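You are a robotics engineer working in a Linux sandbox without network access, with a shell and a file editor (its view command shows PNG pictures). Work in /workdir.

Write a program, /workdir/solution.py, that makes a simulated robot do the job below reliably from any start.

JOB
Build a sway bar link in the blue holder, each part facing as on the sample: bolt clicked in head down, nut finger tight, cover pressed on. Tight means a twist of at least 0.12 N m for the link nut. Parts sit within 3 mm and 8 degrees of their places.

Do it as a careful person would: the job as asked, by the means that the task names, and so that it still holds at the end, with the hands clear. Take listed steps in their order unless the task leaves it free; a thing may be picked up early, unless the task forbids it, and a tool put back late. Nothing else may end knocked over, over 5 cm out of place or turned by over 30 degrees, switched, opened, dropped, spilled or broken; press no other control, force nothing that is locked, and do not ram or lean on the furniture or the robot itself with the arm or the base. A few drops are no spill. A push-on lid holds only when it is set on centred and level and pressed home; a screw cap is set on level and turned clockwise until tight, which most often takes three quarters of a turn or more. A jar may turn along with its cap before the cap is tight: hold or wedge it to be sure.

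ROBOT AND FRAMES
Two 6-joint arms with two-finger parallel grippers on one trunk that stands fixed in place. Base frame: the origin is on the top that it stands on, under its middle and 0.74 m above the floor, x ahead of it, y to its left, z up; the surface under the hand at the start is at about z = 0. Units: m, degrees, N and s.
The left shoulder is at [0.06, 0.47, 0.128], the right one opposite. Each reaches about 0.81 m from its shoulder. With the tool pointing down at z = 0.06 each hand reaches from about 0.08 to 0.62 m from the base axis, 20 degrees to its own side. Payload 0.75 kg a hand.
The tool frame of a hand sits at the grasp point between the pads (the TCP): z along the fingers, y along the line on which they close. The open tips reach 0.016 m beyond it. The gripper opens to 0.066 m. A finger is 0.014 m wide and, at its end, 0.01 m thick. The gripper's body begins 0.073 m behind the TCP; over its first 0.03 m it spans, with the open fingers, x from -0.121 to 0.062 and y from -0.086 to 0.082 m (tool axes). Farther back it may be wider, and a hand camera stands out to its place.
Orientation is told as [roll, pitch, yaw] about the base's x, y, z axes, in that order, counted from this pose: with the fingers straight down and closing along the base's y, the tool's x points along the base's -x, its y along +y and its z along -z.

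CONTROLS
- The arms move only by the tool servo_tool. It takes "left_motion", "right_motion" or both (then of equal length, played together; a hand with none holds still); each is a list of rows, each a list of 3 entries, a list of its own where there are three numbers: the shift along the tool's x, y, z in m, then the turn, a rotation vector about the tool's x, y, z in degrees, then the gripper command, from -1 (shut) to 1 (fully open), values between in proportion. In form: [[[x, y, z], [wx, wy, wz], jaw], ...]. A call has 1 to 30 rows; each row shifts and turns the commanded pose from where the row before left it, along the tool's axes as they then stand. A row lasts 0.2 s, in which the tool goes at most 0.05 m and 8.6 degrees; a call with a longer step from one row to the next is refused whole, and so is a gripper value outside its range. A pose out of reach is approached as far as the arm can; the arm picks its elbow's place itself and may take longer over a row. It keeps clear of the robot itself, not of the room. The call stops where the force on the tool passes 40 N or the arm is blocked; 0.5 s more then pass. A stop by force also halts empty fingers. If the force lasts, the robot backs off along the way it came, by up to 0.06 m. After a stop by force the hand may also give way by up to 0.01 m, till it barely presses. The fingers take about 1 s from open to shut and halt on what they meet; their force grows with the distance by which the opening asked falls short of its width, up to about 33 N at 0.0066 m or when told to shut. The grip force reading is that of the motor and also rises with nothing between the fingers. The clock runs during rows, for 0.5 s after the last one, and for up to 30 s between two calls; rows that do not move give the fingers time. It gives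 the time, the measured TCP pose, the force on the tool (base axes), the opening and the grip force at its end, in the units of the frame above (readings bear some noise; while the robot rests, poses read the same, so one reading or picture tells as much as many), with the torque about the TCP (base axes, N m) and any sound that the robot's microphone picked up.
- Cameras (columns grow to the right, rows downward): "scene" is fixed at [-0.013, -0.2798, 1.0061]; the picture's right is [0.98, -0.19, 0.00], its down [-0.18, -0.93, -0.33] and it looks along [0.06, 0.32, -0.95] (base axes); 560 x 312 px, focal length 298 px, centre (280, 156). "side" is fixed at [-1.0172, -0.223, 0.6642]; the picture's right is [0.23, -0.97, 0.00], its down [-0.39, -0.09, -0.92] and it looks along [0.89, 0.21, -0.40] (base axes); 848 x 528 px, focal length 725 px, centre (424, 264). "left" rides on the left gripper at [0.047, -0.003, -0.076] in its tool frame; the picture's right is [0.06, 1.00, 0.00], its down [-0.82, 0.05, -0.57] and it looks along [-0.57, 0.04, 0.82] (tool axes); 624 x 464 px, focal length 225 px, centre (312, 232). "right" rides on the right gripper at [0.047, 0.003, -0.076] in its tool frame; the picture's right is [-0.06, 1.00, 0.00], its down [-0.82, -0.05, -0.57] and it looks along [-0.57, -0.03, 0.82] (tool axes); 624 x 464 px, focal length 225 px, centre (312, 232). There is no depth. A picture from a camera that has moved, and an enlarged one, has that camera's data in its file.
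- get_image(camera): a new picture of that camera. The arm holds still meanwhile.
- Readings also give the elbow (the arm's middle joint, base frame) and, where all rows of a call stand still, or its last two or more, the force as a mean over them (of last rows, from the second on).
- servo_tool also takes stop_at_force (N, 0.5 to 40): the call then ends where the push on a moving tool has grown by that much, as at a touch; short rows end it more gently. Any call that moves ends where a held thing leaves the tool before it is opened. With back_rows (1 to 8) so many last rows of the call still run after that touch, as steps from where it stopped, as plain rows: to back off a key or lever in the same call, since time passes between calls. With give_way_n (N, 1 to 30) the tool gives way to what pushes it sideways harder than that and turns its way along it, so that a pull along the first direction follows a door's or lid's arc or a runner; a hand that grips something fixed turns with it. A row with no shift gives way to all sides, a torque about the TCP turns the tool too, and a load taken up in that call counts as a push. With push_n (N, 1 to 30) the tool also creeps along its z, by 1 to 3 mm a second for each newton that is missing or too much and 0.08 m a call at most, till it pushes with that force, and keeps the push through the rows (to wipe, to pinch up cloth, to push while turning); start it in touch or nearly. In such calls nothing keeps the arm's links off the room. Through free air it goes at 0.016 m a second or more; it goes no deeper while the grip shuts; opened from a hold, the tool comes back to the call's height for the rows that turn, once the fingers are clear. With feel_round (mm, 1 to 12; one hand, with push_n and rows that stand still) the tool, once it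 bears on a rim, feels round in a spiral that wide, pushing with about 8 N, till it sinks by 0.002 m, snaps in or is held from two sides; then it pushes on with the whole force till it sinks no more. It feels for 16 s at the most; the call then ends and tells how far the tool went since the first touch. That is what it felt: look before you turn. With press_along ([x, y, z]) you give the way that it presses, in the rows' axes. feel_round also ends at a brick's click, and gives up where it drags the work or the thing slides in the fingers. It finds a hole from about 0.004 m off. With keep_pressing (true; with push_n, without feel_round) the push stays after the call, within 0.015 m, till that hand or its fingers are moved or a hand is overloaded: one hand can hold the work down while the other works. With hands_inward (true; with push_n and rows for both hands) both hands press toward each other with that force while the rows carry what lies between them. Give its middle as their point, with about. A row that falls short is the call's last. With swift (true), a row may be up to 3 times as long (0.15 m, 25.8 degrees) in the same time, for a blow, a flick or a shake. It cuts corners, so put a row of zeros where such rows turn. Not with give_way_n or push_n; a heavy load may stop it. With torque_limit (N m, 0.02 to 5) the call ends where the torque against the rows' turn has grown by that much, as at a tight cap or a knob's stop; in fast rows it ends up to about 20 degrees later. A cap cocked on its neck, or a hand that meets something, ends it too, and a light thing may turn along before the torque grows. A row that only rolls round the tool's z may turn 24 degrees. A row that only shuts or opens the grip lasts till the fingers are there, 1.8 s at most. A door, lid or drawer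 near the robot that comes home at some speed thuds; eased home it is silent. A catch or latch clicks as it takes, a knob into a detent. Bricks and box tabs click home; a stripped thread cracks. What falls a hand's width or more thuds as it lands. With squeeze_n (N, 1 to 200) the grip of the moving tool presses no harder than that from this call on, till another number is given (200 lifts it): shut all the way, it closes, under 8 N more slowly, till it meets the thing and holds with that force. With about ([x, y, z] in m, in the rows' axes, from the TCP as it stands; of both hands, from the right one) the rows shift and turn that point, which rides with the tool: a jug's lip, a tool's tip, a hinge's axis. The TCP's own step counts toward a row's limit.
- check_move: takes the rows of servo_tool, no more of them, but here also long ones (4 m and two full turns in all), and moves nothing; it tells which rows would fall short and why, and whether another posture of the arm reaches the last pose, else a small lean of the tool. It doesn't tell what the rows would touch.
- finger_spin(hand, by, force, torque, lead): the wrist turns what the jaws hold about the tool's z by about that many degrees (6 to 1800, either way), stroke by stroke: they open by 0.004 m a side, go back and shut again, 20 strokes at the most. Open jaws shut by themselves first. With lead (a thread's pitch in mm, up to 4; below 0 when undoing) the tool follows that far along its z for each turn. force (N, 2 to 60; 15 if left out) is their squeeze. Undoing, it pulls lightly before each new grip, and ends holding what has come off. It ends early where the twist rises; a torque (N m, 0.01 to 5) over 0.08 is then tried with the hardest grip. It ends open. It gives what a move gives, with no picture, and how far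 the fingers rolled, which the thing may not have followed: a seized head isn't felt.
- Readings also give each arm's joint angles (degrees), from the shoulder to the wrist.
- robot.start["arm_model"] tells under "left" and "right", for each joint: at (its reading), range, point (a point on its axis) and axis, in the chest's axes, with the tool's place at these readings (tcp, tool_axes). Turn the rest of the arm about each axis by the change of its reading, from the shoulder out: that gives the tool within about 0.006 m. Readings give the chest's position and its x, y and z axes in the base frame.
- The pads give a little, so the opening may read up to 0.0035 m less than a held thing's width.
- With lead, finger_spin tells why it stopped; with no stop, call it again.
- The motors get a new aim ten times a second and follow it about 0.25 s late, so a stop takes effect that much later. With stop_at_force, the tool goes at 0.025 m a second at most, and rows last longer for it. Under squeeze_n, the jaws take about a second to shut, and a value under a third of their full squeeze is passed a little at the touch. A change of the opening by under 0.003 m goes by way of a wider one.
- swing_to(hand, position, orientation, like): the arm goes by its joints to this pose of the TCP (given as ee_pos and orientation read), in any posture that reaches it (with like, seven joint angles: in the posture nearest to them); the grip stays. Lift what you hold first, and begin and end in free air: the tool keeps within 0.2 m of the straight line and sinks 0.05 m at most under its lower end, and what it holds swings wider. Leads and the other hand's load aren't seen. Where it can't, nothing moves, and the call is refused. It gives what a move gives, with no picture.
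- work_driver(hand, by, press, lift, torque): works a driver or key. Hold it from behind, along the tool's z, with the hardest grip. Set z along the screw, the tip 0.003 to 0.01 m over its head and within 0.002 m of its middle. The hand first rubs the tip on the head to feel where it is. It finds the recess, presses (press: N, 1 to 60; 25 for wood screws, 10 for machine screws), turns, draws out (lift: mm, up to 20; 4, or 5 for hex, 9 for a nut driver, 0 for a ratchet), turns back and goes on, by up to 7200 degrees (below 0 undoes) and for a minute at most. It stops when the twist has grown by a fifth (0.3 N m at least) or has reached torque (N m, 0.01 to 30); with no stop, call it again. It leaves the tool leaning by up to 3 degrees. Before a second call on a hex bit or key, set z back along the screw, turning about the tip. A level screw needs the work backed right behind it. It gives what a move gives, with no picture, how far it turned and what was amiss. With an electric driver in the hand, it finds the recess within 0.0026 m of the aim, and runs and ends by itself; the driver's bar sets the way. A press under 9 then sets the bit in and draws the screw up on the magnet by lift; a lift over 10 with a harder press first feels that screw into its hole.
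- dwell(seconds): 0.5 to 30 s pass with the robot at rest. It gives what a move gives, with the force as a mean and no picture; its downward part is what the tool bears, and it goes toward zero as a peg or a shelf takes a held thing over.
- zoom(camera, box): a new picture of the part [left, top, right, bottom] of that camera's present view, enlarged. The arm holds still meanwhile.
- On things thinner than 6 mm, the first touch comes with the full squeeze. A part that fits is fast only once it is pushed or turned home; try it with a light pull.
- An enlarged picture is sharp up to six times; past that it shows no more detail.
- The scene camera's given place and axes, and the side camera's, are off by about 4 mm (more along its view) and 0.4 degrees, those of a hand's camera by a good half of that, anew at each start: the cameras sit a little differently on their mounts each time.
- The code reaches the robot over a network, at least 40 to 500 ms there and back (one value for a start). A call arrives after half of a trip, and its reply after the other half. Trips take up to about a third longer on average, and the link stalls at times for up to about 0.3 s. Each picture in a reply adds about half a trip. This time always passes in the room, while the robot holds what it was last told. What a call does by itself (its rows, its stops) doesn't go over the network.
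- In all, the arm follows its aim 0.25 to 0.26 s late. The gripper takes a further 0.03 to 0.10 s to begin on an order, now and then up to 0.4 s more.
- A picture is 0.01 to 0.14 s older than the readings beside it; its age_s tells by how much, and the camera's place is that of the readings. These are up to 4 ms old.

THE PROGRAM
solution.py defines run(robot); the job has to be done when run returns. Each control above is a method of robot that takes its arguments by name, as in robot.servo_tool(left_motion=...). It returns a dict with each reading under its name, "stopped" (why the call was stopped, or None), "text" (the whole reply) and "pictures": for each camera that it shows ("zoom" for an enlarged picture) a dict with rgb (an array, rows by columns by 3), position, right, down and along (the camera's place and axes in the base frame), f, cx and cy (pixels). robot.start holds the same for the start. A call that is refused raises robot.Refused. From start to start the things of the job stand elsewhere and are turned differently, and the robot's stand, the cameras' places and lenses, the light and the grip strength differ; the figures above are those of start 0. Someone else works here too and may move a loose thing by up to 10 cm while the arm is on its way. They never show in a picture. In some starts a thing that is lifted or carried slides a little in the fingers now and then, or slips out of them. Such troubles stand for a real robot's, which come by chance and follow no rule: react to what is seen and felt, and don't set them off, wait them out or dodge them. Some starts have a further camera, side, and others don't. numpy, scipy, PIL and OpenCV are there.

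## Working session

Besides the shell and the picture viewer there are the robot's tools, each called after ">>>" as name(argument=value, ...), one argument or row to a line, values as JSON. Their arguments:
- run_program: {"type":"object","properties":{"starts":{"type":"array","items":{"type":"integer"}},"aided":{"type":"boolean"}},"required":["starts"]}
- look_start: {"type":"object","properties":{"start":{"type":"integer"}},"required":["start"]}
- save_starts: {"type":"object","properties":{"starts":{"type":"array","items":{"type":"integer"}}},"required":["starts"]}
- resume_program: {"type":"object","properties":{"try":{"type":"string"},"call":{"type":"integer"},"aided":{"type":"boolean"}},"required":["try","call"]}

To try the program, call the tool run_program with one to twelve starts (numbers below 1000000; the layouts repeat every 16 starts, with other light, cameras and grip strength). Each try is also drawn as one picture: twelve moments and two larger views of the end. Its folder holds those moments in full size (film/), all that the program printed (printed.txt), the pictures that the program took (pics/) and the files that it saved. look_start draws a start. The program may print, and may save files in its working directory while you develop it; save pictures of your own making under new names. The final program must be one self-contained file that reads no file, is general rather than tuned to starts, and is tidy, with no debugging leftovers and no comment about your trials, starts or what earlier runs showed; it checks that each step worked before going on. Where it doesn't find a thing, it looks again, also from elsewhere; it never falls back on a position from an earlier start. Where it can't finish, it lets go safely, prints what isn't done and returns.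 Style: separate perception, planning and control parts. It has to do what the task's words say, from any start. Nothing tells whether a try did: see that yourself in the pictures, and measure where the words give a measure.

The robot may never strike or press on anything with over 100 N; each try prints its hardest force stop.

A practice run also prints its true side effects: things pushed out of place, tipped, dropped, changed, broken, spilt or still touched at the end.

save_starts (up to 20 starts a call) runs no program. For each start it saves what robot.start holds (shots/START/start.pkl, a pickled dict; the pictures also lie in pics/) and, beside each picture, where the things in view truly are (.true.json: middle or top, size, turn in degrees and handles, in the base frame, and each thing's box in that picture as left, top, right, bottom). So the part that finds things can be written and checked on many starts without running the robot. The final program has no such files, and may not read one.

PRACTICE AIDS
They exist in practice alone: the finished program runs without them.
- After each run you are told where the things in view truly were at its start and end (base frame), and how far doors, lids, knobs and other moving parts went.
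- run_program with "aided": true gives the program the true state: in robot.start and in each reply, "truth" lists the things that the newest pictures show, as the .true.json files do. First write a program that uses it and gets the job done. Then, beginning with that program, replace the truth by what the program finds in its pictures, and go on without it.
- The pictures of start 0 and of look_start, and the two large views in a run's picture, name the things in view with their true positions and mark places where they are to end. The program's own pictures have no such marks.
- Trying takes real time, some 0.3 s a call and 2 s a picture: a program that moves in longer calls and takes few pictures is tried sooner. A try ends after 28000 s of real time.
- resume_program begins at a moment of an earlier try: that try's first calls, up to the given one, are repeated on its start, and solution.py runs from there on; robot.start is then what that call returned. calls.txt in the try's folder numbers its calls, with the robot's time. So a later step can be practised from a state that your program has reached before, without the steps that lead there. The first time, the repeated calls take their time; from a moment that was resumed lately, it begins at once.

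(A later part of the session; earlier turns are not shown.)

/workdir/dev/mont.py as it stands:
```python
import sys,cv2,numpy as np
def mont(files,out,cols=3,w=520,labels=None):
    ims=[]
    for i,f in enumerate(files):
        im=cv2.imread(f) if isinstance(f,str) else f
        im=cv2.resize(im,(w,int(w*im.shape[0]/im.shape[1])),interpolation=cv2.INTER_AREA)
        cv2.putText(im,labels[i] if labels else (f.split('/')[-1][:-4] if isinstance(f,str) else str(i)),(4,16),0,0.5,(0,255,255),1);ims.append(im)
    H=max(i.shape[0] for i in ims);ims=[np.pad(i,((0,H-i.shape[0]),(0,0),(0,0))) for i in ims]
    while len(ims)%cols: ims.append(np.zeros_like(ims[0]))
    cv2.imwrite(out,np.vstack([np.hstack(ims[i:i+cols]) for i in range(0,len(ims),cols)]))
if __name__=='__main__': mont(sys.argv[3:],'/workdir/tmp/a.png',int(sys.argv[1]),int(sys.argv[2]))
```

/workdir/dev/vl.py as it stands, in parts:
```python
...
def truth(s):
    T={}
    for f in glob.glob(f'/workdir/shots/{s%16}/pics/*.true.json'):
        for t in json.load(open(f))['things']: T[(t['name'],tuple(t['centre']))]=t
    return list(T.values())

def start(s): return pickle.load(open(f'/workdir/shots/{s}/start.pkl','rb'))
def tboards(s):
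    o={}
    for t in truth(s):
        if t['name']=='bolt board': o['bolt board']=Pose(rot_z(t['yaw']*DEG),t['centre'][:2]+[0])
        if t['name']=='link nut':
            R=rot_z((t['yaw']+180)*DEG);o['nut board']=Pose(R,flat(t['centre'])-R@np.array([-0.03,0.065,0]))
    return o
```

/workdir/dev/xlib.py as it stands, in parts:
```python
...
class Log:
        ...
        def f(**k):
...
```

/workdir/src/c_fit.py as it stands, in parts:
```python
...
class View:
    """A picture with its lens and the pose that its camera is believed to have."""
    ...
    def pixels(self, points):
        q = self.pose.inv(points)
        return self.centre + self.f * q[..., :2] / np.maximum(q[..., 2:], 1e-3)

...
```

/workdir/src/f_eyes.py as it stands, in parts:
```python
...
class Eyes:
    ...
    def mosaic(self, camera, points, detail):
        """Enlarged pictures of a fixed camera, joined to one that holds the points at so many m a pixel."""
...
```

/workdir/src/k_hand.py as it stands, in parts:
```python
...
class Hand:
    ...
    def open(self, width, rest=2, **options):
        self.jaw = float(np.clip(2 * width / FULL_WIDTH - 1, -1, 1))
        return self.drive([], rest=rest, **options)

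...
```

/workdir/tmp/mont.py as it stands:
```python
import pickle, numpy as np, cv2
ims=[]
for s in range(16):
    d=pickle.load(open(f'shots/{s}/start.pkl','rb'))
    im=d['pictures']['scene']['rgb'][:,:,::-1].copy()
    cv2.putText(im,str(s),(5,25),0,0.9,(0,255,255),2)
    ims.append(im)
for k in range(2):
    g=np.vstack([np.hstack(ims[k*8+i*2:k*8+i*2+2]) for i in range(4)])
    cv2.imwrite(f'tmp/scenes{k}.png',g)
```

>>> run_program(
  starts=[16,17,18,19,20,21,22,23,24,25,26,27],
)

```text
start 16: the program ran to its end; ended at 0 s after 0 calls; force stops 0; side effects: none; picture: runs/006_start16/film.png
truly, at the start (base frame, m): dished washer middle [0.058, 0.124, 0.023], turned -73.0 degrees; red bushing middle [-0.071, 0.221, 0.014], turned -158.0 degrees; red bushing middle [0.008, -0.259, 0.029], turned -66.0 degrees; dished washer middle [0.153, -0.267, 0.018], turned -66.0 degrees; black spacer middle [0.097, -0.028, 0.036], turned 175.0 degrees; dished washer middle [0.068, -0.233, 0.023], turned -66.0 degrees; red bushing middle [0.056, -0.181, 0.01], turned 121.0 degrees; red bushing middle [0.12, 0.143, 0.029], turned -73.0 degrees; dished washer middle [-0.023, 0.167, 0.018], turned -73.0 degrees; long link bolt middle [0.101, 0.205, 0.091], turned -73.0 degrees; link nut middle [0.034, -0.319, 0.023], turned -66.0 degrees; yellow nut cover middle [0.074, -0.344, 0.018], turned -62.0 degrees; sample link middle [0.29, -0.14, 0.094], turned -90.0 degrees; sample sign middle [0.29, -0.265, 0.023], turned -90.0 degrees; washer fluid jug middle [0.49, -0.52, 0.135], turned -82.0 degrees; nut board middle [0.082, -0.265, 0.013], turned -66.0 degrees
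truly, at the end (base frame, m): dished washer middle [0.058, 0.124, 0.023], turned -73.0 degrees; red bushing middle [-0.071, 0.221, 0.014], turned -158.0 degrees; red bushing middle [0.008, -0.259, 0.029], turned -66.0 degrees; dished washer middle [0.153, -0.267, 0.018], turned -66.0 degrees; black spacer middle [0.097, -0.028, 0.036], turned 175.0 degrees; dished washer middle [0.068, -0.233, 0.023], turned -66.0 degrees; red bushing middle [0.056, -0.181, 0.01], turned 121.0 degrees; red bushing middle [0.12, 0.143, 0.029], turned -73.0 degrees; dished washer middle [-0.023, 0.167, 0.018], turned -73.0 degrees; long link bolt middle [0.101, 0.205, 0.091], turned -73.0 degrees; link nut middle [0.034, -0.319, 0.023], turned -66.0 degrees; yellow nut cover middle [0.074, -0.344, 0.018], turned -62.0 degrees; sample link middle [0.29, -0.14, 0.094], turned -90.0 degrees; sample sign middle [0.29, -0.265, 0.023], turned -90.0 degrees; washer fluid jug middle [0.49, -0.52, 0.135], turned -82.0 degrees; nut board middle [0.082, -0.265, 0.013], turned -66.0 degrees
48, in main
    h.drive([h.read_joints(Pose(p.R,(p.p[0],p.p[1],max(p.p[2],0.27))))]);
             ~~~~~~~~~~~~~^^^^^^^^^^^^^^^^^^^^^^^^^^^^^^^^^^^^^^^^^^^^
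  File "solution.py", line 940, in read_joints
    return self.calibration.read_joints(self.side, joints_for(self.side, pose))
           ~~~~~~~~~~~~~~~~~~~~~~~~~~~~^^^^^^^^^^^^^^^^^^^^^^^^^^^^^^^^^^^^^^^^
  File "solution.py", line 611, in read_joints
    return true_q - self.slip(side, true_q - self.slip(side, true_q))
                                             ~~~~~~~~~^^^^^^^^^^^^^^
  File "solution.py", line 602, in slip
    forearm = np.sin(q[1] + q[2])
                     ~^^^
TypeError: 'NoneType' object is not subscriptable

start 17: the program ran to its end; ended at 5 s after 3 calls; force stops 0; side effects: none; picture: runs/006_start17/film.png
truly, at the start (base frame, m): dished washer middle [0.177, -0.175, 0.023], turned 97.0 degrees; red bushing middle [-0.013, -0.219, 0.01], turned -97.0 degrees; red bushing middle [0.151, 0.164, 0.029], turned 92.0 degrees; dished washer middle [0.018, 0.223, 0.018], turned 92.0 degrees; black spacer middle [0.151, -0.088, 0.028], turned 28.0 degrees; dished washer middle [0.086, 0.161, 0.023], turned 92.0 degrees; red bushing middle [0.008, 0.307, 0.01], turned 73.0 degrees; red bushing middle [0.112, -0.183, 0.029], turned 97.0 degrees; dished washer middle [0.249, -0.231, 0.018], turned 97.0 degrees; long link bolt middle [0.121, -0.248, 0.091], turned 97.0 degrees; link nut middle [0.148, 0.229, 0.023], turned 92.0 degrees; yellow nut cover middle [0.222, 0.051, 0.009], turned 139.0 degrees; bolt board middle [0.181, -0.21, 0.017], turned 97.0 degrees; nut board middle [0.084, 0.196, 0.013], turned 92.0 degrees
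truly, at the end (base frame, m): dished washer middle [0.177, -0.175, 0.023], turned 97.0 degrees; red bushing middle [-0.013, -0.219, 0.01], turned -97.0 degrees; red bushing middle [0.151, 0.164, 0.029], turned 92.0 degrees; dished washer middle [0.018, 0.223, 0.018], turned 92.0 degrees; black spacer middle [0.151, -0.088, 0.028], turned 28.0 degrees; dished washer middle [0.086, 0.161, 0.023], turned 92.0 degrees; red bushing middle [0.008, 0.307, 0.01], turned 73.0 degrees; red bushing middle [0.112, -0.183, 0.029], turned 97.0 degrees; dished washer middle [0.249, -0.231, 0.018], turned 97.0 degrees; long link bolt middle [0.121, -0.248, 0.091], turned 97.0 degrees; link nut middle [0.148, 0.229, 0.023], turned 92.0 degrees; yellow nut cover middle [0.222, 0.051, 0.009], turned 139.0 degrees; bolt board middle [0.181, -0.21, 0.017], turned 97.0 degrees; nut board middle [0.084, 0.196, 0.013], turned 92.0 degrees
48, in main
    h.drive([h.read_joints(Pose(p.R,(p.p[0],p.p[1],max(p.p[2],0.27))))]);
             ~~~~~~~~~~~~~^^^^^^^^^^^^^^^^^^^^^^^^^^^^^^^^^^^^^^^^^^^^
  File "solution.py", line 940, in read_joints
    return self.calibration.read_joints(self.side, joints_for(self.side, pose))
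           ~~~~~~~~~~~~~~~~~~~~~~~~~~~~^^^^^^^^^^^^^^^^^^^^^^^^^^^^^^^^^^^^^^^^
  File "solution.py", line 611, in read_joints
    return true_q - self.slip(side, true_q - self.slip(side, true_q))
                                             ~~~~~~~~~^^^^^^^^^^^^^^
  File "solution.py", line 602, in slip
    forearm = np.sin(q[1] + q[2])
                     ~^^^
TypeError: 'NoneType' object is not subscriptable

start 18: the program ran to its end; ended at 6 s after 3 calls; force stops 0; side effects: none; picture: runs/006_start18/film.png
truly, at the start (base frame, m): dished washer middle [0.22, 0.199, 0.023], turned -91.0 degrees; red bushing middle [0.158, 0.321, 0.013], turned -36.0 degrees; red bushing middle [0.025, -0.16, 0.029], turned -89.0 degrees; dished washer middle [0.157, -0.222, 0.018], turned -89.0 degrees; black spacer middle [0.201, 0.361, 0.028], turned -152.0 degrees; dished washer middle [0.09, -0.158, 0.023], turned -89.0 degrees; red bushing middle [0.252, 0.042, 0.01], turned 127.0 degrees; red bushing middle [0.285, 0.198, 0.029], turned -91.0 degrees; dished washer middle [0.156, 0.266, 0.018], turned -91.0 degrees; long link bolt middle [0.286, 0.263, 0.091], turned -91.0 degrees; link nut middle [0.027, -0.225, 0.023], turned -89.0 degrees; yellow nut cover middle [0.149, 0.029, 0.017], turned -130.0 degrees; sample link middle [0.34, -0.04, 0.094], turned -90.0 degrees; sample sign middle [0.34, -0.165, 0.023], turned -90.0 degrees; bolt board middle [0.221, 0.234, 0.017], turned -91.0 degrees; grease tube middle [0.54, 0.41, 0.075], turned -96.0 degrees
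truly, at the end (base frame, m): dished washer middle [0.22, 0.199, 0.023], turned -91.0 degrees; red bushing middle [0.158, 0.321, 0.013], turned -36.0 degrees; red bushing middle [0.025, -0.16, 0.029], turned -89.0 degrees; dished washer middle [0.157, -0.222, 0.018], turned -89.0 degrees; black spacer middle [0.201, 0.361, 0.028], turned -152.0 degrees; dished washer middle [0.09, -0.158, 0.023], turned -89.0 degrees; red bushing middle [0.252, 0.042, 0.01], turned 127.0 degrees; red bushing middle [0.285, 0.198, 0.029], turned -91.0 degrees; dished washer middle [0.156, 0.266, 0.018], turned -91.0 degrees; long link bolt middle [0.286, 0.263, 0.091], turned -91.0 degrees; link nut middle [0.027, -0.225, 0.023], turned -89.0 degrees; yellow nut cover middle [0.149, 0.029, 0.017], turned -130.0 degrees; sample link middle [0.34, -0.04, 0.094], turned -90.0 degrees; sample sign middle [0.34, -0.165, 0.023], turned -90.0 degrees; bolt board middle [0.221, 0.234, 0.017], turned -91.0 degrees; nut board middle [0.091, -0.193, 0.013], turned -89.0 degrees
48, in main
    h.drive([h.read_joints(Pose(p.R,(p.p[0],p.p[1],max(p.p[2],0.27))))]);
             ~~~~~~~~~~~~~^^^^^^^^^^^^^^^^^^^^^^^^^^^^^^^^^^^^^^^^^^^^
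  File "solution.py", line 940, in read_joints
    return self.calibration.read_joints(self.side, joints_for(self.side, pose))
           ~~~~~~~~~~~~~~~~~~~~~~~~~~~~^^^^^^^^^^^^^^^^^^^^^^^^^^^^^^^^^^^^^^^^
  File "solution.py", line 611, in read_joints
    return true_q - self.slip(side, true_q - self.slip(side, true_q))
                                             ~~~~~~~~~^^^^^^^^^^^^^^
  File "solution.py", line 602, in slip
    forearm = np.sin(q[1] + q[2])
                     ~^^^
TypeError: 'NoneType' object is not subscriptable

start 19: the program ran to its end; ended at 15 s after 15 calls; force stops 0; side effects: none; picture: runs/006_start19/film.png
truly, at the start (base frame, m): dished washer middle [0.198, -0.151, 0.023], turned 77.0 degrees; red bushing middle [0.153, -0.316, 0.01], turned -149.0 degrees; red bushing middle [0.251, 0.193, 0.029], turned 97.0 degrees; dished washer middle [0.115, 0.242, 0.018], turned 97.0 degrees; black spacer middle [-0.003, -0.195, 0.028], turned -174.0 degrees; dished washer middle [0.187, 0.185, 0.023], turned 97.0 degrees; red bushing middle [0.297, 0.276, 0.01], turned 24.0 degrees; red bushing middle [0.134, -0.137, 0.029], turned 77.0 degrees; dished washer middle [0.247, -0.228, 0.018], turned 77.0 degrees; long link bolt middle [0.12, -0.2, 0.091], turned 77.0 degrees; link nut middle [0.244, 0.257, 0.023], turned 97.0 degrees; yellow nut cover middle [0.031, 0.301, 0.009], turned -62.0 degrees; bolt board middle [0.19, -0.185, 0.017], turned 77.0 degrees; nut board middle [0.183, 0.22, 0.013], turned 97.0 degrees
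truly, at the end (base frame, m): dished washer middle [0.198, -0.151, 0.023], turned 77.0 degrees; red bushing middle [0.153, -0.316, 0.01], turned -149.0 degrees; red bushing middle [0.251, 0.193, 0.029], turned 97.0 degrees; dished washer middle [0.115, 0.242, 0.018], turned 97.0 degrees; black spacer middle [-0.003, -0.195, 0.028], turned -174.0 degrees; dished washer middle [0.187, 0.185, 0.023], turned 97.0 degrees; red bushing middle [0.297, 0.276, 0.01], turned 24.0 degrees; red bushing middle [0.134, -0.137, 0.029], turned 77.0 degrees; dished washer middle [0.247, -0.228, 0.018], turned 77.0 degrees; long link bolt middle [0.12, -0.2, 0.091], turned 77.0 degrees; link nut middle [0.244, 0.257, 0.023], turned 97.0 degrees; yellow nut cover middle [0.031, 0.301, 0.009], turned -62.0 degrees; nut board middle [0.183, 0.22, 0.013], turned 97.0 degrees; bolt board middle [0.19, -0.185, 0.017], turned 77.0 degrees
['scene', 'right', 'left', 'side'] 15

start 20: the program ran to its end; ended at 15 s after 14 calls; force stops 0; side effects: none; picture: runs/006_start20/film.png
truly, at the start (base frame, m): dished washer middle [0.18, -0.207, 0.023], turned 80.0 degrees; red bushing middle [-0.032, -0.18, 0.01], turned 134.0 degrees; red bushing middle [0.154, 0.136, 0.029], turned 95.0 degrees; dished washer middle [0.019, 0.19, 0.018], turned 95.0 degrees; black spacer middle [0.272, -0.338, 0.028], turned -66.0 degrees; dished washer middle [0.089, 0.13, 0.023], turned 95.0 degrees; red bushing middle [0.098, 0.289, 0.01], turned -42.0 degrees; red bushing middle [0.116, -0.196, 0.029], turned 80.0 degrees; dished washer middle [0.233, -0.283, 0.018], turned 80.0 degrees; long link bolt middle [0.105, -0.26, 0.091], turned 80.0 degrees; link nut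 middle [0.148, 0.2, 0.023], turned 95.0 degrees; yellow nut cover middle [0.104, -0.034, 0.017], turned 93.0 degrees; bolt board middle [0.174, -0.242, 0.017], turned 80.0 degrees; nut board middle [0.086, 0.165, 0.013], turned 95.0 degrees
truly, at the end (base frame, m): dished washer middle [0.18, -0.207, 0.023], turned 80.0 degrees; red bushing middle [-0.032, -0.18, 0.01], turned 134.0 degrees; red bushing middle [0.154, 0.136, 0.029], turned 95.0 degrees; dished washer middle [0.019, 0.19, 0.018], turned 95.0 degrees; black spacer middle [0.272, -0.338, 0.028], turned -66.0 degrees; dished washer middle [0.089, 0.13, 0.023], turned 95.0 degrees; red bushing middle [0.098, 0.289, 0.01], turned -42.0 degrees; red bushing middle [0.116, -0.196, 0.029], turned 80.0 degrees; dished washer middle [0.233, -0.283, 0.018], turned 80.0 degrees; long link bolt middle [0.105, -0.26, 0.091], turned 80.0 degrees; link nut middle [0.148, 0.2, 0.023], turned 95.0 degrees; yellow nut cover middle [0.104, -0.034, 0.017], turned 93.0 degrees; bolt board middle [0.174, -0.242, 0.017], turned 80.0 degrees; nut board middle [0.086, 0.165, 0.013], turned 95.0 degrees
['scene', 'right', 'left', 'side'] 14

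start 21: the program ran to its end; ended at 9 s after 15 calls; force stops 0; side effects: none; picture: runs/006_start21/film.png
truly, at the start (base frame, m): dished washer middle [0.157, 0.109, 0.023], turned -105.0 degrees; red bushing middle [0.14, 0.189, 0.023], turned -177.0 degrees; red bushing middle [0.082, -0.226, 0.029], turned -126.0 degrees; dished washer middle [0.149, -0.355, 0.018], turned -126.0 degrees; black spacer middle [0.2, -0.063, 0.008], turned 179.0 degrees; dished washer middle [0.135, -0.264, 0.023], turned -126.0 degrees; red bushing middle [0.211, -0.313, 0.019], turned -92.0 degrees; red bushing middle [0.219, 0.092, 0.029], turned -105.0 degrees; dished washer middle [0.111, 0.189, 0.018], turned -105.0 degrees; long link bolt middle [0.237, 0.154, 0.091], turned -105.0 degrees; link nut middle [0.044, -0.278, 0.023], turned -126.0 degrees; yellow nut cover middle [0.246, -0.066, 0.009], turned 59.0 degrees; grease tube middle [0.54, 0.31, 0.075], turned -96.0 degrees; sample sign middle [0.34, -0.265, 0.023], turned -90.0 degrees; washer fluid jug middle [0.54, -0.52, 0.135], turned -82.0 degrees; sample link middle [0.34, -0.14, 0.094], turned -90.0 degrees
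truly, at the end (base frame, m): dished washer middle [0.157, 0.109, 0.023], turned -105.0 degrees; red bushing middle [0.14, 0.189, 0.023], turned -177.0 degrees; red bushing middle [0.082, -0.226, 0.029], turned -126.0 degrees; dished washer middle [0.149, -0.355, 0.018], turned -126.0 degrees; black spacer middle [0.2, -0.063, 0.008], turned 179.0 degrees; dished washer middle [0.135, -0.264, 0.023], turned -126.0 degrees; red bushing middle [0.211, -0.313, 0.019], turned -92.0 degrees; red bushing middle [0.219, 0.092, 0.029], turned -105.0 degrees; dished washer middle [0.111, 0.189, 0.018], turned -105.0 degrees; long link bolt middle [0.237, 0.154, 0.091], turned -105.0 degrees; link nut middle [0.044, -0.278, 0.023], turned -126.0 degrees; yellow nut cover middle [0.246, -0.066, 0.009], turned 59.0 degrees; washer fluid jug middle [0.54, -0.52, 0.135], turned -82.0 degrees; sample sign middle [0.34, -0.265, 0.023], turned -90.0 degrees; nut board middle [0.114, -0.292, 0.013], turned -126.0 degrees; grease tube middle [0.54, 0.31, 0.075], turned -96.0 degrees
['scene', 'right', 'left', 'side'] 15

start 22: the program ran to its end; ended at 4 s after 3 calls; force stops 0; side effects: none; picture: runs/006_start22/film.png
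truly, at the start (base frame, m): dished washer middle [0.152, 0.252, 0.023], turned -72.0 degrees; red bushing middle [0.092, 0.324, 0.019], turned 157.0 degrees; red bushing middle [0.1, -0.074, 0.029], turned -95.0 degrees; dished washer middle [0.223, -0.151, 0.018], turned -95.0 degrees; black spacer middle [0.133, 0.02, 0.036], turned -49.0 degrees; dished washer middle [0.164, -0.08, 0.023], turned -95.0 degrees; red bushing middle [0.039, -0.249, 0.01], turned -164.0 degrees; red bushing middle [0.214, 0.271, 0.029], turned -72.0 degrees; dished washer middle [0.071, 0.294, 0.018], turned -72.0 degrees; long link bolt middle [0.194, 0.333, 0.091], turned -72.0 degrees; link nut middle [0.094, -0.139, 0.023], turned -95.0 degrees; yellow nut cover middle [-0.022, -0.108, 0.009], turned -88.0 degrees; sample link middle [0.34, -0.04, 0.094], turned -90.0 degrees; sample sign middle [0.34, -0.165, 0.023], turned -90.0 degrees; nut board middle [0.161, -0.115, 0.013], turned -95.0 degrees; bolt board middle [0.142, 0.285, 0.017], turned -72.0 degrees
truly, at the end (base frame, m): dished washer middle [0.152, 0.252, 0.023], turned -72.0 degrees; red bushing middle [0.092, 0.324, 0.019], turned 157.0 degrees; red bushing middle [0.1, -0.074, 0.029], turned -95.0 degrees; dished washer middle [0.223, -0.151, 0.018], turned -95.0 degrees; black spacer middle [0.133, 0.02, 0.036], turned -49.0 degrees; dished washer middle [0.164, -0.08, 0.023], turned -95.0 degrees; red bushing middle [0.039, -0.249, 0.01], turned -164.0 degrees; red bushing middle [0.214, 0.271, 0.029], turned -72.0 degrees; dished washer middle [0.071, 0.294, 0.018], turned -72.0 degrees; long link bolt middle [0.194, 0.333, 0.091], turned -72.0 degrees; link nut middle [0.094, -0.139, 0.023],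 turned -95.0 degrees; yellow nut cover middle [-0.022, -0.108, 0.009], turned -88.0 degrees; sample link middle [0.34, -0.04, 0.094], turned -90.0 degrees; sample sign middle [0.34, -0.165, 0.023], turned -90.0 degrees; nut board middle [0.161, -0.115, 0.013], turned -95.0 degrees; bolt board middle [0.142, 0.285, 0.017], turned -72.0 degrees
48, in main
    h.drive([h.read_joints(Pose(p.R,(p.p[0],p.p[1],max(p.p[2],0.27))))]);
             ~~~~~~~~~~~~~^^^^^^^^^^^^^^^^^^^^^^^^^^^^^^^^^^^^^^^^^^^^
  File "solution.py", line 940, in read_joints
    return self.calibration.read_joints(self.side, joints_for(self.side, pose))
           ~~~~~~~~~~~~~~~~~~~~~~~~~~~~^^^^^^^^^^^^^^^^^^^^^^^^^^^^^^^^^^^^^^^^
  File "solution.py", line 611, in read_joints
    return true_q - self.slip(side, true_q - self.slip(side, true_q))
                                             ~~~~~~~~~^^^^^^^^^^^^^^
  File "solution.py", line 602, in slip
    forearm = np.sin(q[1] + q[2])
                     ~^^^
TypeError: 'NoneType' object is not subscriptable

start 23: the program ran to its end; ended at 0 s after 0 calls; force stops 0; side effects: none; picture: runs/006_start23/film.png
truly, at the start (base frame, m): dished washer middle [0.192, 0.128, 0.023], turned -70.0 degrees; red bushing middle [0.087, 0.22, 0.013], turned -145.0 degrees; red bushing middle [0.046, -0.245, 0.029], turned -108.0 degrees; dished washer middle [0.15, -0.346, 0.018], turned -108.0 degrees; black spacer middle [0.215, -0.086, 0.028], turned 139.0 degrees; dished washer middle [0.108, -0.265, 0.023], turned -108.0 degrees; red bushing middle [0.091, -0.087, 0.018], turned 58.0 degrees; red bushing middle [0.253, 0.15, 0.029], turned -70.0 degrees; dished washer middle [0.108, 0.167, 0.018], turned -70.0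 degrees; long link bolt middle [0.231, 0.211, 0.091], turned -70.0 degrees; link nut middle [0.026, -0.307, 0.023], turned -108.0 degrees; yellow nut cover middle [0.115, -0.155, 0.009], turned 145.0 degrees; sample link middle [0.29, -0.14, 0.094], turned -90.0 degrees; bolt board middle [0.18, 0.161, 0.017], turned -70.0 degrees; sample sign middle [0.29, -0.265, 0.023], turned -90.0 degrees; grease tube middle [0.49, 0.31, 0.075], turned -96.0 degrees
truly, at the end (base frame, m): dished washer middle [0.192, 0.128, 0.023], turned -70.0 degrees; red bushing middle [0.087, 0.22, 0.013], turned -145.0 degrees; red bushing middle [0.046, -0.245, 0.029], turned -108.0 degrees; dished washer middle [0.15, -0.346, 0.018], turned -108.0 degrees; black spacer middle [0.215, -0.086, 0.028], turned 139.0 degrees; dished washer middle [0.108, -0.265, 0.023], turned -108.0 degrees; red bushing middle [0.091, -0.087, 0.018], turned 58.0 degrees; red bushing middle [0.253, 0.15, 0.029], turned -70.0 degrees; dished washer middle [0.108, 0.167, 0.018], turned -70.0 degrees; long link bolt middle [0.231, 0.211, 0.091], turned -70.0 degrees; link nut middle [0.026, -0.307, 0.023], turned -108.0 degrees; yellow nut cover middle [0.115, -0.155, 0.009], turned 145.0 degrees; sample link middle [0.29, -0.14, 0.094], turned -90.0 degrees; bolt board middle [0.18, 0.161, 0.017], turned -70.0 degrees; sample sign middle [0.29, -0.265, 0.023], turned -90.0 degrees; grease tube middle [0.49, 0.31, 0.075], turned -96.0 degrees
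48, in main
    h.drive([h.read_joints(Pose(p.R,(p.p[0],p.p[1],max(p.p[2],0.27))))]);
             ~~~~~~~~~~~~~^^^^^^^^^^^^^^^^^^^^^^^^^^^^^^^^^^^^^^^^^^^^
  File "solution.py", line 940, in read_joints
    return self.calibration.read_joints(self.side, joints_for(self.side, pose))
           ~~~~~~~~~~~~~~~~~~~~~~~~~~~~^^^^^^^^^^^^^^^^^^^^^^^^^^^^^^^^^^^^^^^^
  File "solution.py", line 611, in read_joints
    return true_q - self.slip(side, true_q - self.slip(side, true_q))
                                             ~~~~~~~~~^^^^^^^^^^^^^^
  File "solution.py", line 602, in slip
    forearm = np.sin(q[1] + q[2])
                     ~^^^
TypeError: 'NoneType' object is not subscriptable

start 24: the program ran to its end; ended at 4 s after 3 calls; force stops 0; side effects: none; picture: runs/006_start24/film.png
truly, at the start (base frame, m): dished washer middle [0.047, 0.209, 0.023], turned -96.0 degrees; red bushing middle [0.216, -0.016, 0.01], turned 173.0 degrees; red bushing middle [0.047, -0.157, 0.029], turned -81.0 degrees; dished washer middle [0.185, -0.201, 0.018], turned -81.0 degrees; black spacer middle [0.282, 0.077, 0.028], turned 33.0 degrees; dished washer middle [0.111, -0.147, 0.023], turned -81.0 degrees; red bushing middle [0.159, 0.124, 0.01], turned 114.0 degrees; red bushing middle [0.112, 0.202, 0.029], turned -96.0 degrees; dished washer middle [-0.01, 0.28, 0.018], turned -96.0 degrees; long link bolt middle [0.119, 0.266, 0.091], turned -96.0 degrees; link nut middle [0.057, -0.221, 0.023], turned -81.0 degrees; yellow nut cover middle [0.289, -0.134, 0.009], turned 140.0 degrees; sample link middle [0.34, -0.04, 0.094], turned -90.0 degrees; sample sign middle [0.34, -0.165, 0.023], turned -90.0 degrees; grease tube middle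 [0.54, 0.41, 0.075], turned -96.0 degrees; nut board middle [0.117, -0.181, 0.013], turned -81.0 degrees
truly, at the end (base frame, m): dished washer middle [0.047, 0.209, 0.023], turned -96.0 degrees; red bushing middle [0.216, -0.016, 0.01], turned 173.0 degrees; red bushing middle [0.047, -0.157, 0.029], turned -81.0 degrees; dished washer middle [0.185, -0.201, 0.018], turned -81.0 degrees; black spacer middle [0.282, 0.077, 0.028], turned 33.0 degrees; dished washer middle [0.111, -0.147, 0.023], turned -81.0 degrees; red bushing middle [0.159, 0.124, 0.01], turned 114.0 degrees; red bushing middle [0.112, 0.202, 0.029], turned -96.0 degrees; dished washer middle [-0.01, 0.28, 0.018], turned -96.0 degrees; long link bolt middle [0.119, 0.266, 0.091], turned -96.0 degrees; link nut middle [0.057, -0.221, 0.023], turned -81.0 degrees; yellow nut cover middle [0.289, -0.134, 0.009], turned 140.0 degrees; sample link middle [0.34, -0.04, 0.094], turned -90.0 degrees; sample sign middle [0.34, -0.165, 0.023], turned -90.0 degrees; nut board middle [0.117, -0.181, 0.013], turned -81.0 degrees; grease tube middle [0.54, 0.41, 0.075], turned -96.0 degrees
48, in main
    h.drive([h.read_joints(Pose(p.R,(p.p[0],p.p[1],max(p.p[2],0.27))))]);
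             ~~~~~~~~~~~~~^^^^^^^^^^^^^^^^^^^^^^^^^^^^^^^^^^^^^^^^^^^^
  File "solution.py", line 940, in read_joints
    return self.calibration.read_joints(self.side, joints_for(self.side, pose))
           ~~~~~~~~~~~~~~~~~~~~~~~~~~~~^^^^^^^^^^^^^^^^^^^^^^^^^^^^^^^^^^^^^^^^
  File "solution.py", line 611, in read_joints
    return true_q - self.slip(side, true_q - self.slip(side, true_q))
                                             ~~~~~~~~~^^^^^^^^^^^^^^
  File "solution.py", line 602, in slip
    forearm = np.sin(q[1] + q[2])
                     ~^^^
TypeError: 'NoneType' object is not subscriptable

start 25: the program ran to its end; ended at 20 s after 17 calls; force stops 0; side effects: none; picture: runs/006_start25/film.png
truly, at the start (base frame, m): dished washer middle [0.125, 0.144, 0.023], turned -60.0 degrees; red bushing middle [0.273, 0.05, 0.01], turned 171.0 degrees; red bushing middle [0.032, -0.17, 0.029], turned -109.0 degrees; dished washer middle [0.132, -0.274, 0.018], turned -109.0 degrees; black spacer middle [0.219, -0.094, 0.028], turned -145.0 degrees; dished washer middle [0.093, -0.191, 0.023], turned -109.0 degrees; red bushing middle [0.098, 0.046, 0.01], turned 55.0 degrees; red bushing middle [0.181, 0.177, 0.029], turned -60.0 degrees; dished washer middle [0.036, 0.168, 0.018], turned -60.0 degrees; long link bolt middle [0.149, 0.233, 0.091], turned -60.0 degrees; link nut middle [0.01, -0.231, 0.023], turned -109.0 degrees; yellow nut cover middle [0.254, -0.148, 0.009], turned 23.0 degrees; sample link middle [0.34, -0.14, 0.094], turned -90.0 degrees; sample sign middle [0.34, -0.265, 0.023], turned -90.0 degrees; grease tube middle [0.54, 0.31, 0.075], turned -96.0 degrees; bolt board middle [0.108, 0.175, 0.017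], turned -60.0 degrees
truly, at the end (base frame, m): dished washer middle [0.125, 0.144, 0.023], turned -60.0 degrees; red bushing middle [0.273, 0.05, 0.01], turned 171.0 degrees; red bushing middle [0.032, -0.17, 0.029], turned -109.0 degrees; dished washer middle [0.132, -0.274, 0.018], turned -109.0 degrees; black spacer middle [0.219, -0.094, 0.028], turned -145.0 degrees; dished washer middle [0.093, -0.191, 0.023], turned -109.0 degrees; red bushing middle [0.098, 0.046, 0.01], turned 55.0 degrees; red bushing middle [0.181, 0.177, 0.029], turned -60.0 degrees; dished washer middle [0.036, 0.168, 0.018], turned -60.0 degrees; long link bolt middle [0.149, 0.233, 0.091], turned -60.0 degrees; link nut middle [0.01, -0.231, 0.023], turned -109.0 degrees; yellow nut cover middle [0.254, -0.148, 0.009], turned 23.0 degrees; washer fluid jug middle [0.54, -0.52, 0.135], turned -82.0 degrees; sample sign middle [0.34, -0.265, 0.023], turned -90.0 degrees; grease tube middle [0.54, 0.31, 0.075], turned -96.0 degrees; sample link middle [0.34, -0.14, 0.094], turned -90.0 degrees
['scene', 'right', 'left', 'side'] 17

start 26: the program ran to its end; ended at 5 s after 3 calls; force stops 0; side effects: none; picture: runs/006_start26/film.png
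truly, at the start (base frame, m): dished washer middle [0.205, 0.226, 0.023], turned -114.0 degrees; red bushing middle [0.325, 0.345, 0.01], turned 83.0 degrees; red bushing middle [0.105, -0.14, 0.029], turned -95.0 degrees; dished washer middle [0.23, -0.216, 0.018], turned -95.0 degrees; black spacer middle [0.194, 0.039, 0.028], turned 16.0 degrees; dished washer middle [0.17, -0.146, 0.023], turned -95.0 degrees; red bushing middle [0.137, 0.027, 0.018], turned 167.0 degrees; red bushing middle [0.264, 0.199, 0.029], turned -114.0 degrees; dished washer middle [0.172, 0.311, 0.018], turned -114.0 degrees; long link bolt middle [0.291, 0.259, 0.091], turned -114.0 degrees; link nut middle [0.1, -0.205, 0.023], turned -95.0 degrees; yellow nut cover middle [0.211, -0.012, 0.009], turned -140.0 degrees; sample link middle [0.34, -0.04, 0.094], turned -90.0 degrees; sample sign middle [0.34, -0.165, 0.023], turned -90.0 degrees; nut board middle [0.167, -0.181, 0.013], turned -95.0 degrees; bolt board middle [0.219, 0.258, 0.017], turned -114.0 degrees
truly, at the end (base frame, m): dished washer middle [0.205, 0.226, 0.023], turned -114.0 degrees; red bushing middle [0.325, 0.345, 0.01], turned 83.0 degrees; red bushing middle [0.105, -0.14, 0.029], turned -95.0 degrees; dished washer middle [0.23, -0.216, 0.018], turned -95.0 degrees; black spacer middle [0.194, 0.039, 0.028], turned 16.0 degrees; dished washer middle [0.17, -0.146, 0.023], turned -95.0 degrees; red bushing middle [0.137, 0.027, 0.018], turned 167.0 degrees; red bushing middle [0.264, 0.199, 0.029], turned -114.0 degrees; dished washer middle [0.172, 0.311, 0.018], turned -114.0 degrees; long link bolt middle [0.291, 0.259, 0.091], turned -114.0 degrees; link nut middle [0.1, -0.205, 0.023], turned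 -95.0 degrees; yellow nut cover middle [0.211, -0.012, 0.009], turned -140.0 degrees; sample link middle [0.34, -0.04, 0.094], turned -90.0 degrees; sample sign middle [0.34, -0.165, 0.023], turned -90.0 degrees; nut board middle [0.167, -0.181, 0.013], turned -95.0 degrees; bolt board middle [0.219, 0.258, 0.017], turned -114.0 degrees
48, in main
    h.drive([h.read_joints(Pose(p.R,(p.p[0],p.p[1],max(p.p[2],0.27))))]);
             ~~~~~~~~~~~~~^^^^^^^^^^^^^^^^^^^^^^^^^^^^^^^^^^^^^^^^^^^^
  File "solution.py", line 940, in read_joints
    return self.calibration.read_joints(self.side, joints_for(self.side, pose))
           ~~~~~~~~~~~~~~~~~~~~~~~~~~~~^^^^^^^^^^^^^^^^^^^^^^^^^^^^^^^^^^^^^^^^
  File "solution.py", line 611, in read_joints
    return true_q - self.slip(side, true_q - self.slip(side, true_q))
                                             ~~~~~~~~~^^^^^^^^^^^^^^
  File "solution.py", line 602, in slip
    forearm = np.sin(q[1] + q[2])
                     ~^^^
TypeError: 'NoneType' object is not subscriptable

start 27: the program ran to its end; ended at 14 s after 14 calls; force stops 0; side effects: none; picture: runs/006_start27/film.png
truly, at the start (base frame, m): dished washer middle [0.095, 0.136, 0.023], turned -79.0 degrees; red bushing middle [0.199, 0.047, 0.01], turned -39.0 degrees; red bushing middle [0.095, -0.213, 0.029], turned -87.0 degrees; dished washer middle [0.228, -0.272, 0.018], turned -87.0 degrees; black spacer middle [0.122, 0.062, 0.028], turned 163.0 degrees; dished washer middle [0.16, -0.21, 0.023], turned -87.0 degrees; red bushing middle [0.221, -0.084, 0.01], turned 170.0 degrees; red bushing middle [0.158, 0.148, 0.029], turned -79.0 degrees; dished washer middle [0.019, 0.187, 0.018], turned -79.0 degrees;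 long link bolt middle [0.146, 0.211, 0.091], turned -79.0 degrees; link nut middle [0.098, -0.278, 0.023], turned -87.0 degrees; yellow nut cover middle [0.014, -0.312, 0.009], turned -126.0 degrees; sample link middle [0.34, -0.14, 0.094], turned -90.0 degrees; sample sign middle [0.34, -0.265, 0.023], turned -90.0 degrees; nut board middle [0.161, -0.245, 0.013], turned -87.0 degrees; bolt board middle [0.088, 0.17, 0.017], turned -79.0 degrees
truly, at the end (base frame, m): dished washer middle [0.095, 0.136, 0.023], turned -79.0 degrees; red bushing middle [0.199, 0.047, 0.01], turned -39.0 degrees; red bushing middle [0.095, -0.213, 0.029], turned -87.0 degrees; dished washer middle [0.228, -0.272, 0.018], turned -87.0 degrees; black spacer middle [0.122, 0.062, 0.028], turned 163.0 degrees; dished washer middle [0.16, -0.21, 0.023], turned -87.0 degrees; red bushing middle [0.221, -0.084, 0.01], turned 170.0 degrees; red bushing middle [0.158, 0.148, 0.029], turned -79.0 degrees; dished washer middle [0.019, 0.187, 0.018], turned -79.0 degrees; long link bolt middle [0.146, 0.211, 0.091], turned -79.0 degrees; link nut middle [0.098, -0.278, 0.023], turned -87.0 degrees; yellow nut cover middle [0.014, -0.312, 0.009], turned -126.0 degrees; washer fluid jug middle [0.54, -0.52, 0.135], turned -82.0 degrees; sample sign middle [0.34, -0.265, 0.023], turned -90.0 degrees; grease tube middle [0.54, 0.31, 0.075], turned -96.0 degrees; nut board middle [0.161, -0.245, 0.013], turned -87.0 degrees
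['scene', 'right', 'left', 'side'] 14
```

```bash
cd /workdir/dev; cat ../runs/006_start19/notes.txt | cut -c1-700; python3 - <<'E'
from vl import *
fs=sorted(glob.glob('../runs/006_*/mosaic.png'));print([cv2.imread(f).shape for f in fs])
mont(fs,'../tmp/a.png',3,620,[f[12:19] for f in fs])
E
```

```text
[3] left [  0.   -27.58 108.33   0.    99.25   0.  ] [ -0.3  -26.29 108.4    0.09  99.29  -0.29] clock: 5.1
left_ee_pos: [0.2728, 0.4692, 0.2649]
left_orientation: [0.1, 1.4, 0.0]
left_force: [10.0, -1.0, 5.3]
left_wrist_torque: [0.09, 0.04, 0.04]
left_width: 0.0659
left_gripper_force: 0.0
left_joint angles: [0.3, -26.3, 0.0, 108.4, -0.1, 99.3, 0.3]
left_elbow: [-0.0211, 0.4687, 0.4216]
right_ee_pos: [0.3398, -0.0994, 0.2179]
right_orientation: [-0.4, 0.4, -0.1]
right_force: [5.9, 5.8, 3.8]
right_wrist_torque: [-0.22, 0.05, -0.03]
right_width: 0.066
right_gripper_force: 0.0
right_joint angles: [52.9, 22.2, 0.0, 61.3, 0.1, 97.1, 53.0]
right_elbow: [0.161, -0.3374, 0.3831]
chest position: [-0.0001, 0.0, 0.1281]
chest axes: [[1.0, 0.0, 0.0], [0.0, 1.0, 0.0], [0.0, 0.0, 1.0]]
[6] right [  0.   -26.41 101.63   0.   104.78   0.  ] [  0.27 -25.38 102.05  -0.   104.63  -0.03] clock: 11.6
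left_ee_pos: [0.2723, 0.4702, 0.2648]
left_orientation: [0.1, 1.4, 0.1]
left_force: [5.9, -0.2, 2.4]
left_wrist_torque: [0.08, 0.02, 0.05]
left_width: 0.0659
left_gripper_force: 0.1
left_joint angles: [0.0, -26.4, 0.0, 108.5, -0.1, 99.3, 0.0]
left_elbow: [-0.0193, 0.4698, 0.4213]
right_ee_pos: [0.2726, -0.469, 0.2941]
right_orientation: [0.0, 1.3, 0.3]
right_force: [5.0, 2.5, -0.1]
right_wrist_torque: [-0.03, -0.19, -0.05]
right_width: 0.066
right_gripper_force: 0.0
right_joint angles: [0.3, -25.4, 0.0, 102.0, 0.0, 104.6, -0.1]
right_elbow: [-0.0148, -0.4693, 0.4237]
chest position: [-0.0001, 0.0, 0.1281]
chest axes: [[1.0, 0.0, 0.0], [0.0, 1.0, 0.0], [0.0, 0.0, 1.0]]
[(1174, 1298, 3), (1070, 1134, 3), (1036, 1331, 3), (1346, 1346, 3), (1149, 1219, 3)]
```

View /workdir/tmp/a.png

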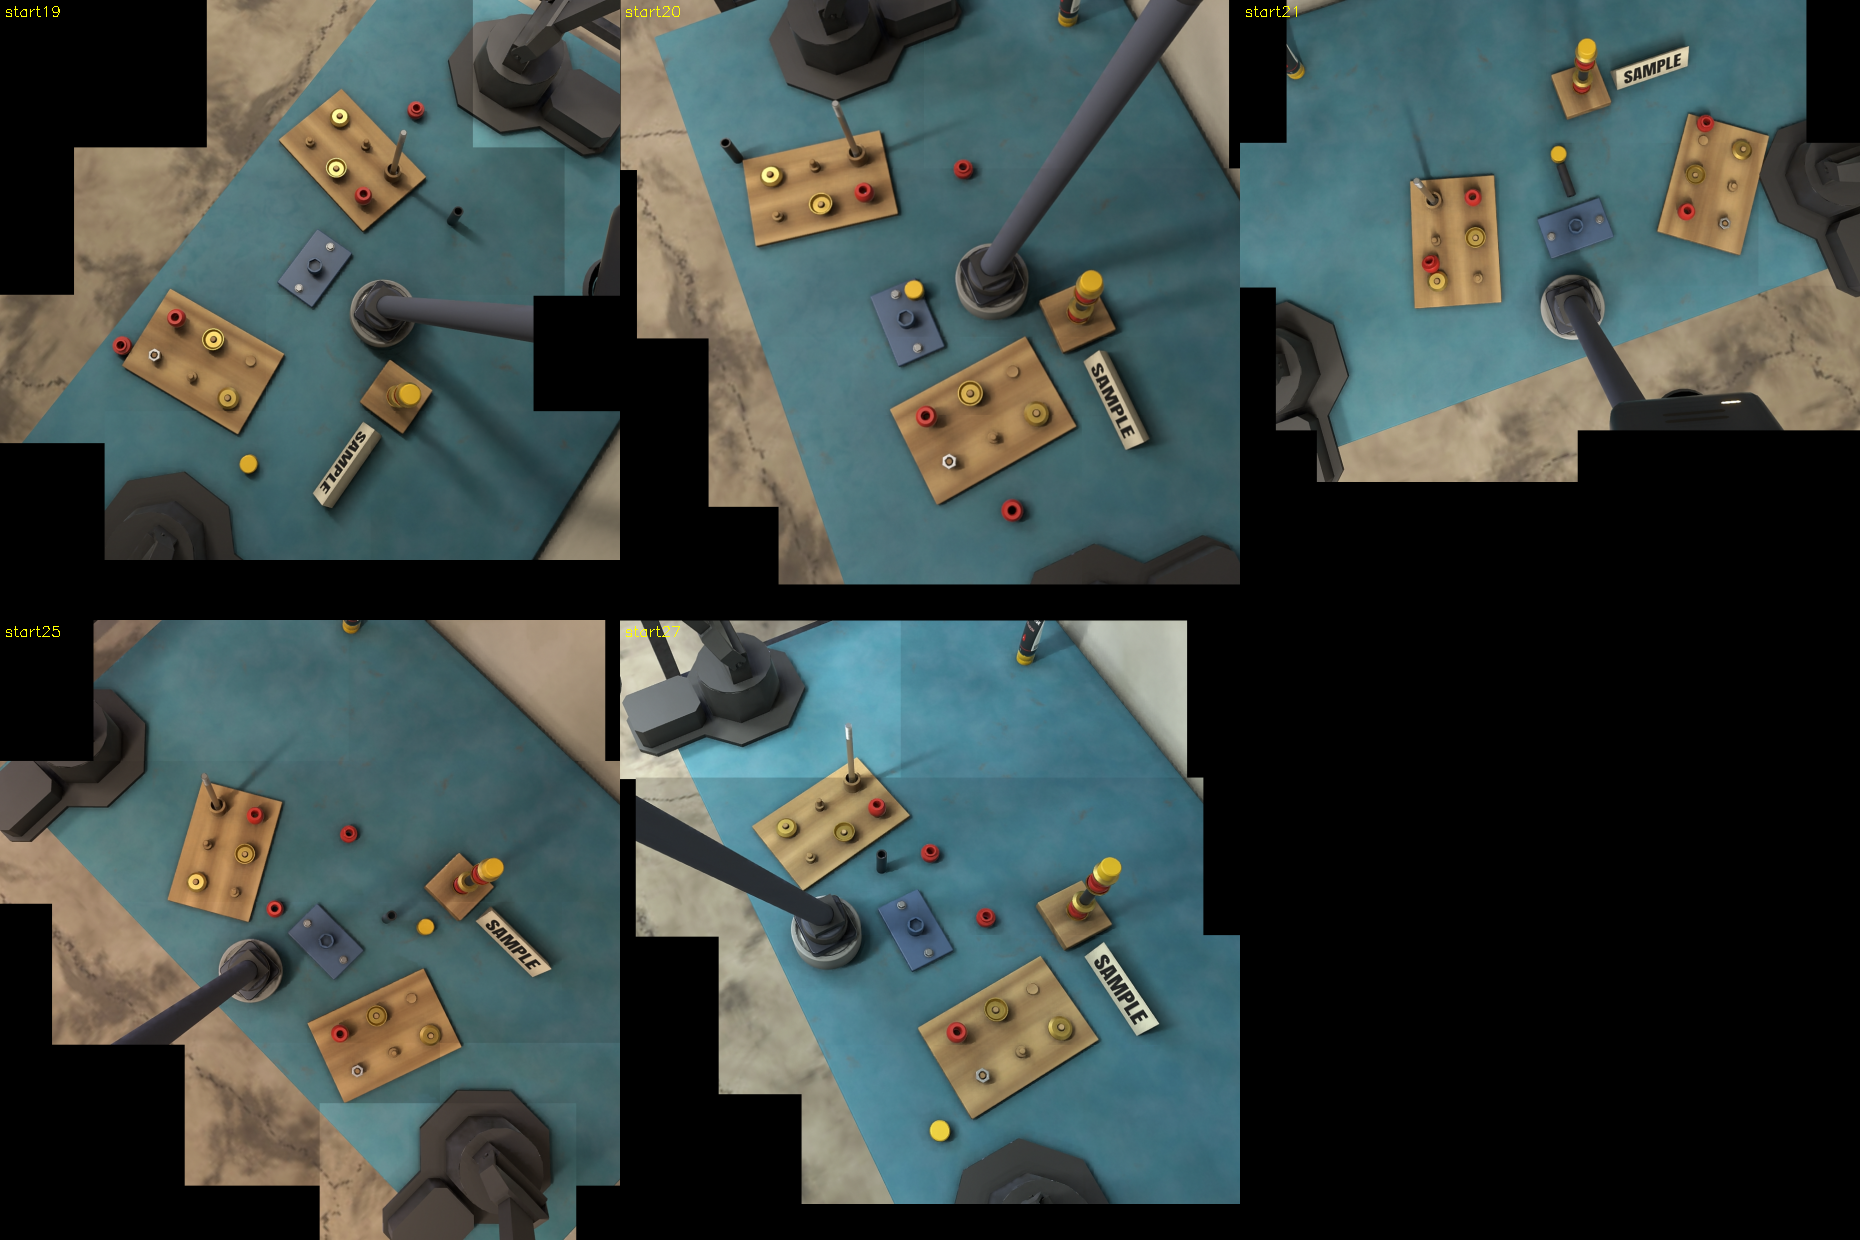

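```bash
cd /workdir/dev; cat >> vl.py <<'E'
def mosaic(run):
    c=pickle.load(open(f'/workdir/runs/{run}/mosaic.pkl','rb'));c['rgb']=cv2.imread(f'/workdir/runs/{run}/mosaic.png')[:,:,::-1];v=View(c,'scene');v.blind=v.rgb.max(2)==0;return v
E
cat > /tmp/t.py <<'E'
import sys; sys.path.insert(0,'/workdir/dev')
from vl import *
def hsv(v): return cv2.cvtColor(v.rgb.astype(np.float32)/255,cv2.COLOR_RGB2HSV)
for s in (19,20,21,25,27):
    v=mosaic(f'006_start{s}');H=hsv(v);o=''
    def at(P,r=2):
        u=v.pixels(np.array(P)).astype(int);return np.median(H[u[1]-r:u[1]+r+1,u[0]-r:u[0]+r+1].reshape(-1,3),0)
    tb=tboards(s)
    f=lambda x:'%3d %.2f %.2f'%tuple(x)
    print(s,'table',f(at([0.25,0.0,0],20)),'| wood',[f(at(p(np.array([0,0.03,0.009])),10)) for p in tb.values()],'| cover',[f(at(t['centre'])) for t in truth(s) if 'cover' in t['name']],'| spacer',[f(at(t['centre'])) for t in truth(s) if 'spacer' in t['name']],'| floor',f(at([-0.14,-0.1,0] if s>20 else [0.39,0,0],10)))
ims=[]
for s in range(16):
    v=View(start(s)['pictures']['scene']);g=np.mgrid[0.5:-0.3:-0.004,0.5:-0.5:-0.004];P=np.stack([g[0],g[1],0*g[0]],-1);uv=(v.pixels(P)-0.5).astype(np.float32)
    ims.append(cv2.remap(v.rgb[:,:,::-1],uv[...,0],uv[...,1],cv2.INTER_LINEAR))
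mont(ims,'/workdir/tmp/a.png',4,400)
E
python3 /tmp/t.py
```

```text
19 table 186 0.33 0.49 | wood [' 30 0.51 0.58', ' 33 0.49 0.69'] | cover [' 43 0.80 0.85'] | spacer ['186 0.43 0.15'] | floor  35 0.31 0.58
20 table 189 0.35 0.51 | wood [' 30 0.50 0.56', ' 33 0.48 0.71'] | cover [' 43 0.74 0.92'] | spacer ['159 0.09 0.14'] | floor  33 0.29 0.54
21 table 187 0.41 0.48 | wood [' 31 0.51 0.61', ' 34 0.48 0.71'] | cover [' 44 0.81 0.87'] | spacer ['220 0.11 0.22'] | floor  37 0.25 0.69
25 table 184 0.35 0.42 | wood [' 28 0.57 0.57', ' 31 0.54 0.73'] | cover [' 40 0.83 0.84'] | spacer [' 14 0.07 0.21'] | floor  31 0.35 0.64
27 table 192 0.49 0.54 | wood [' 35 0.43 0.56'] | cover [' 50 0.71 0.93'] | spacer ['194 0.41 0.23'] | floor  49 0.16 0.60
```

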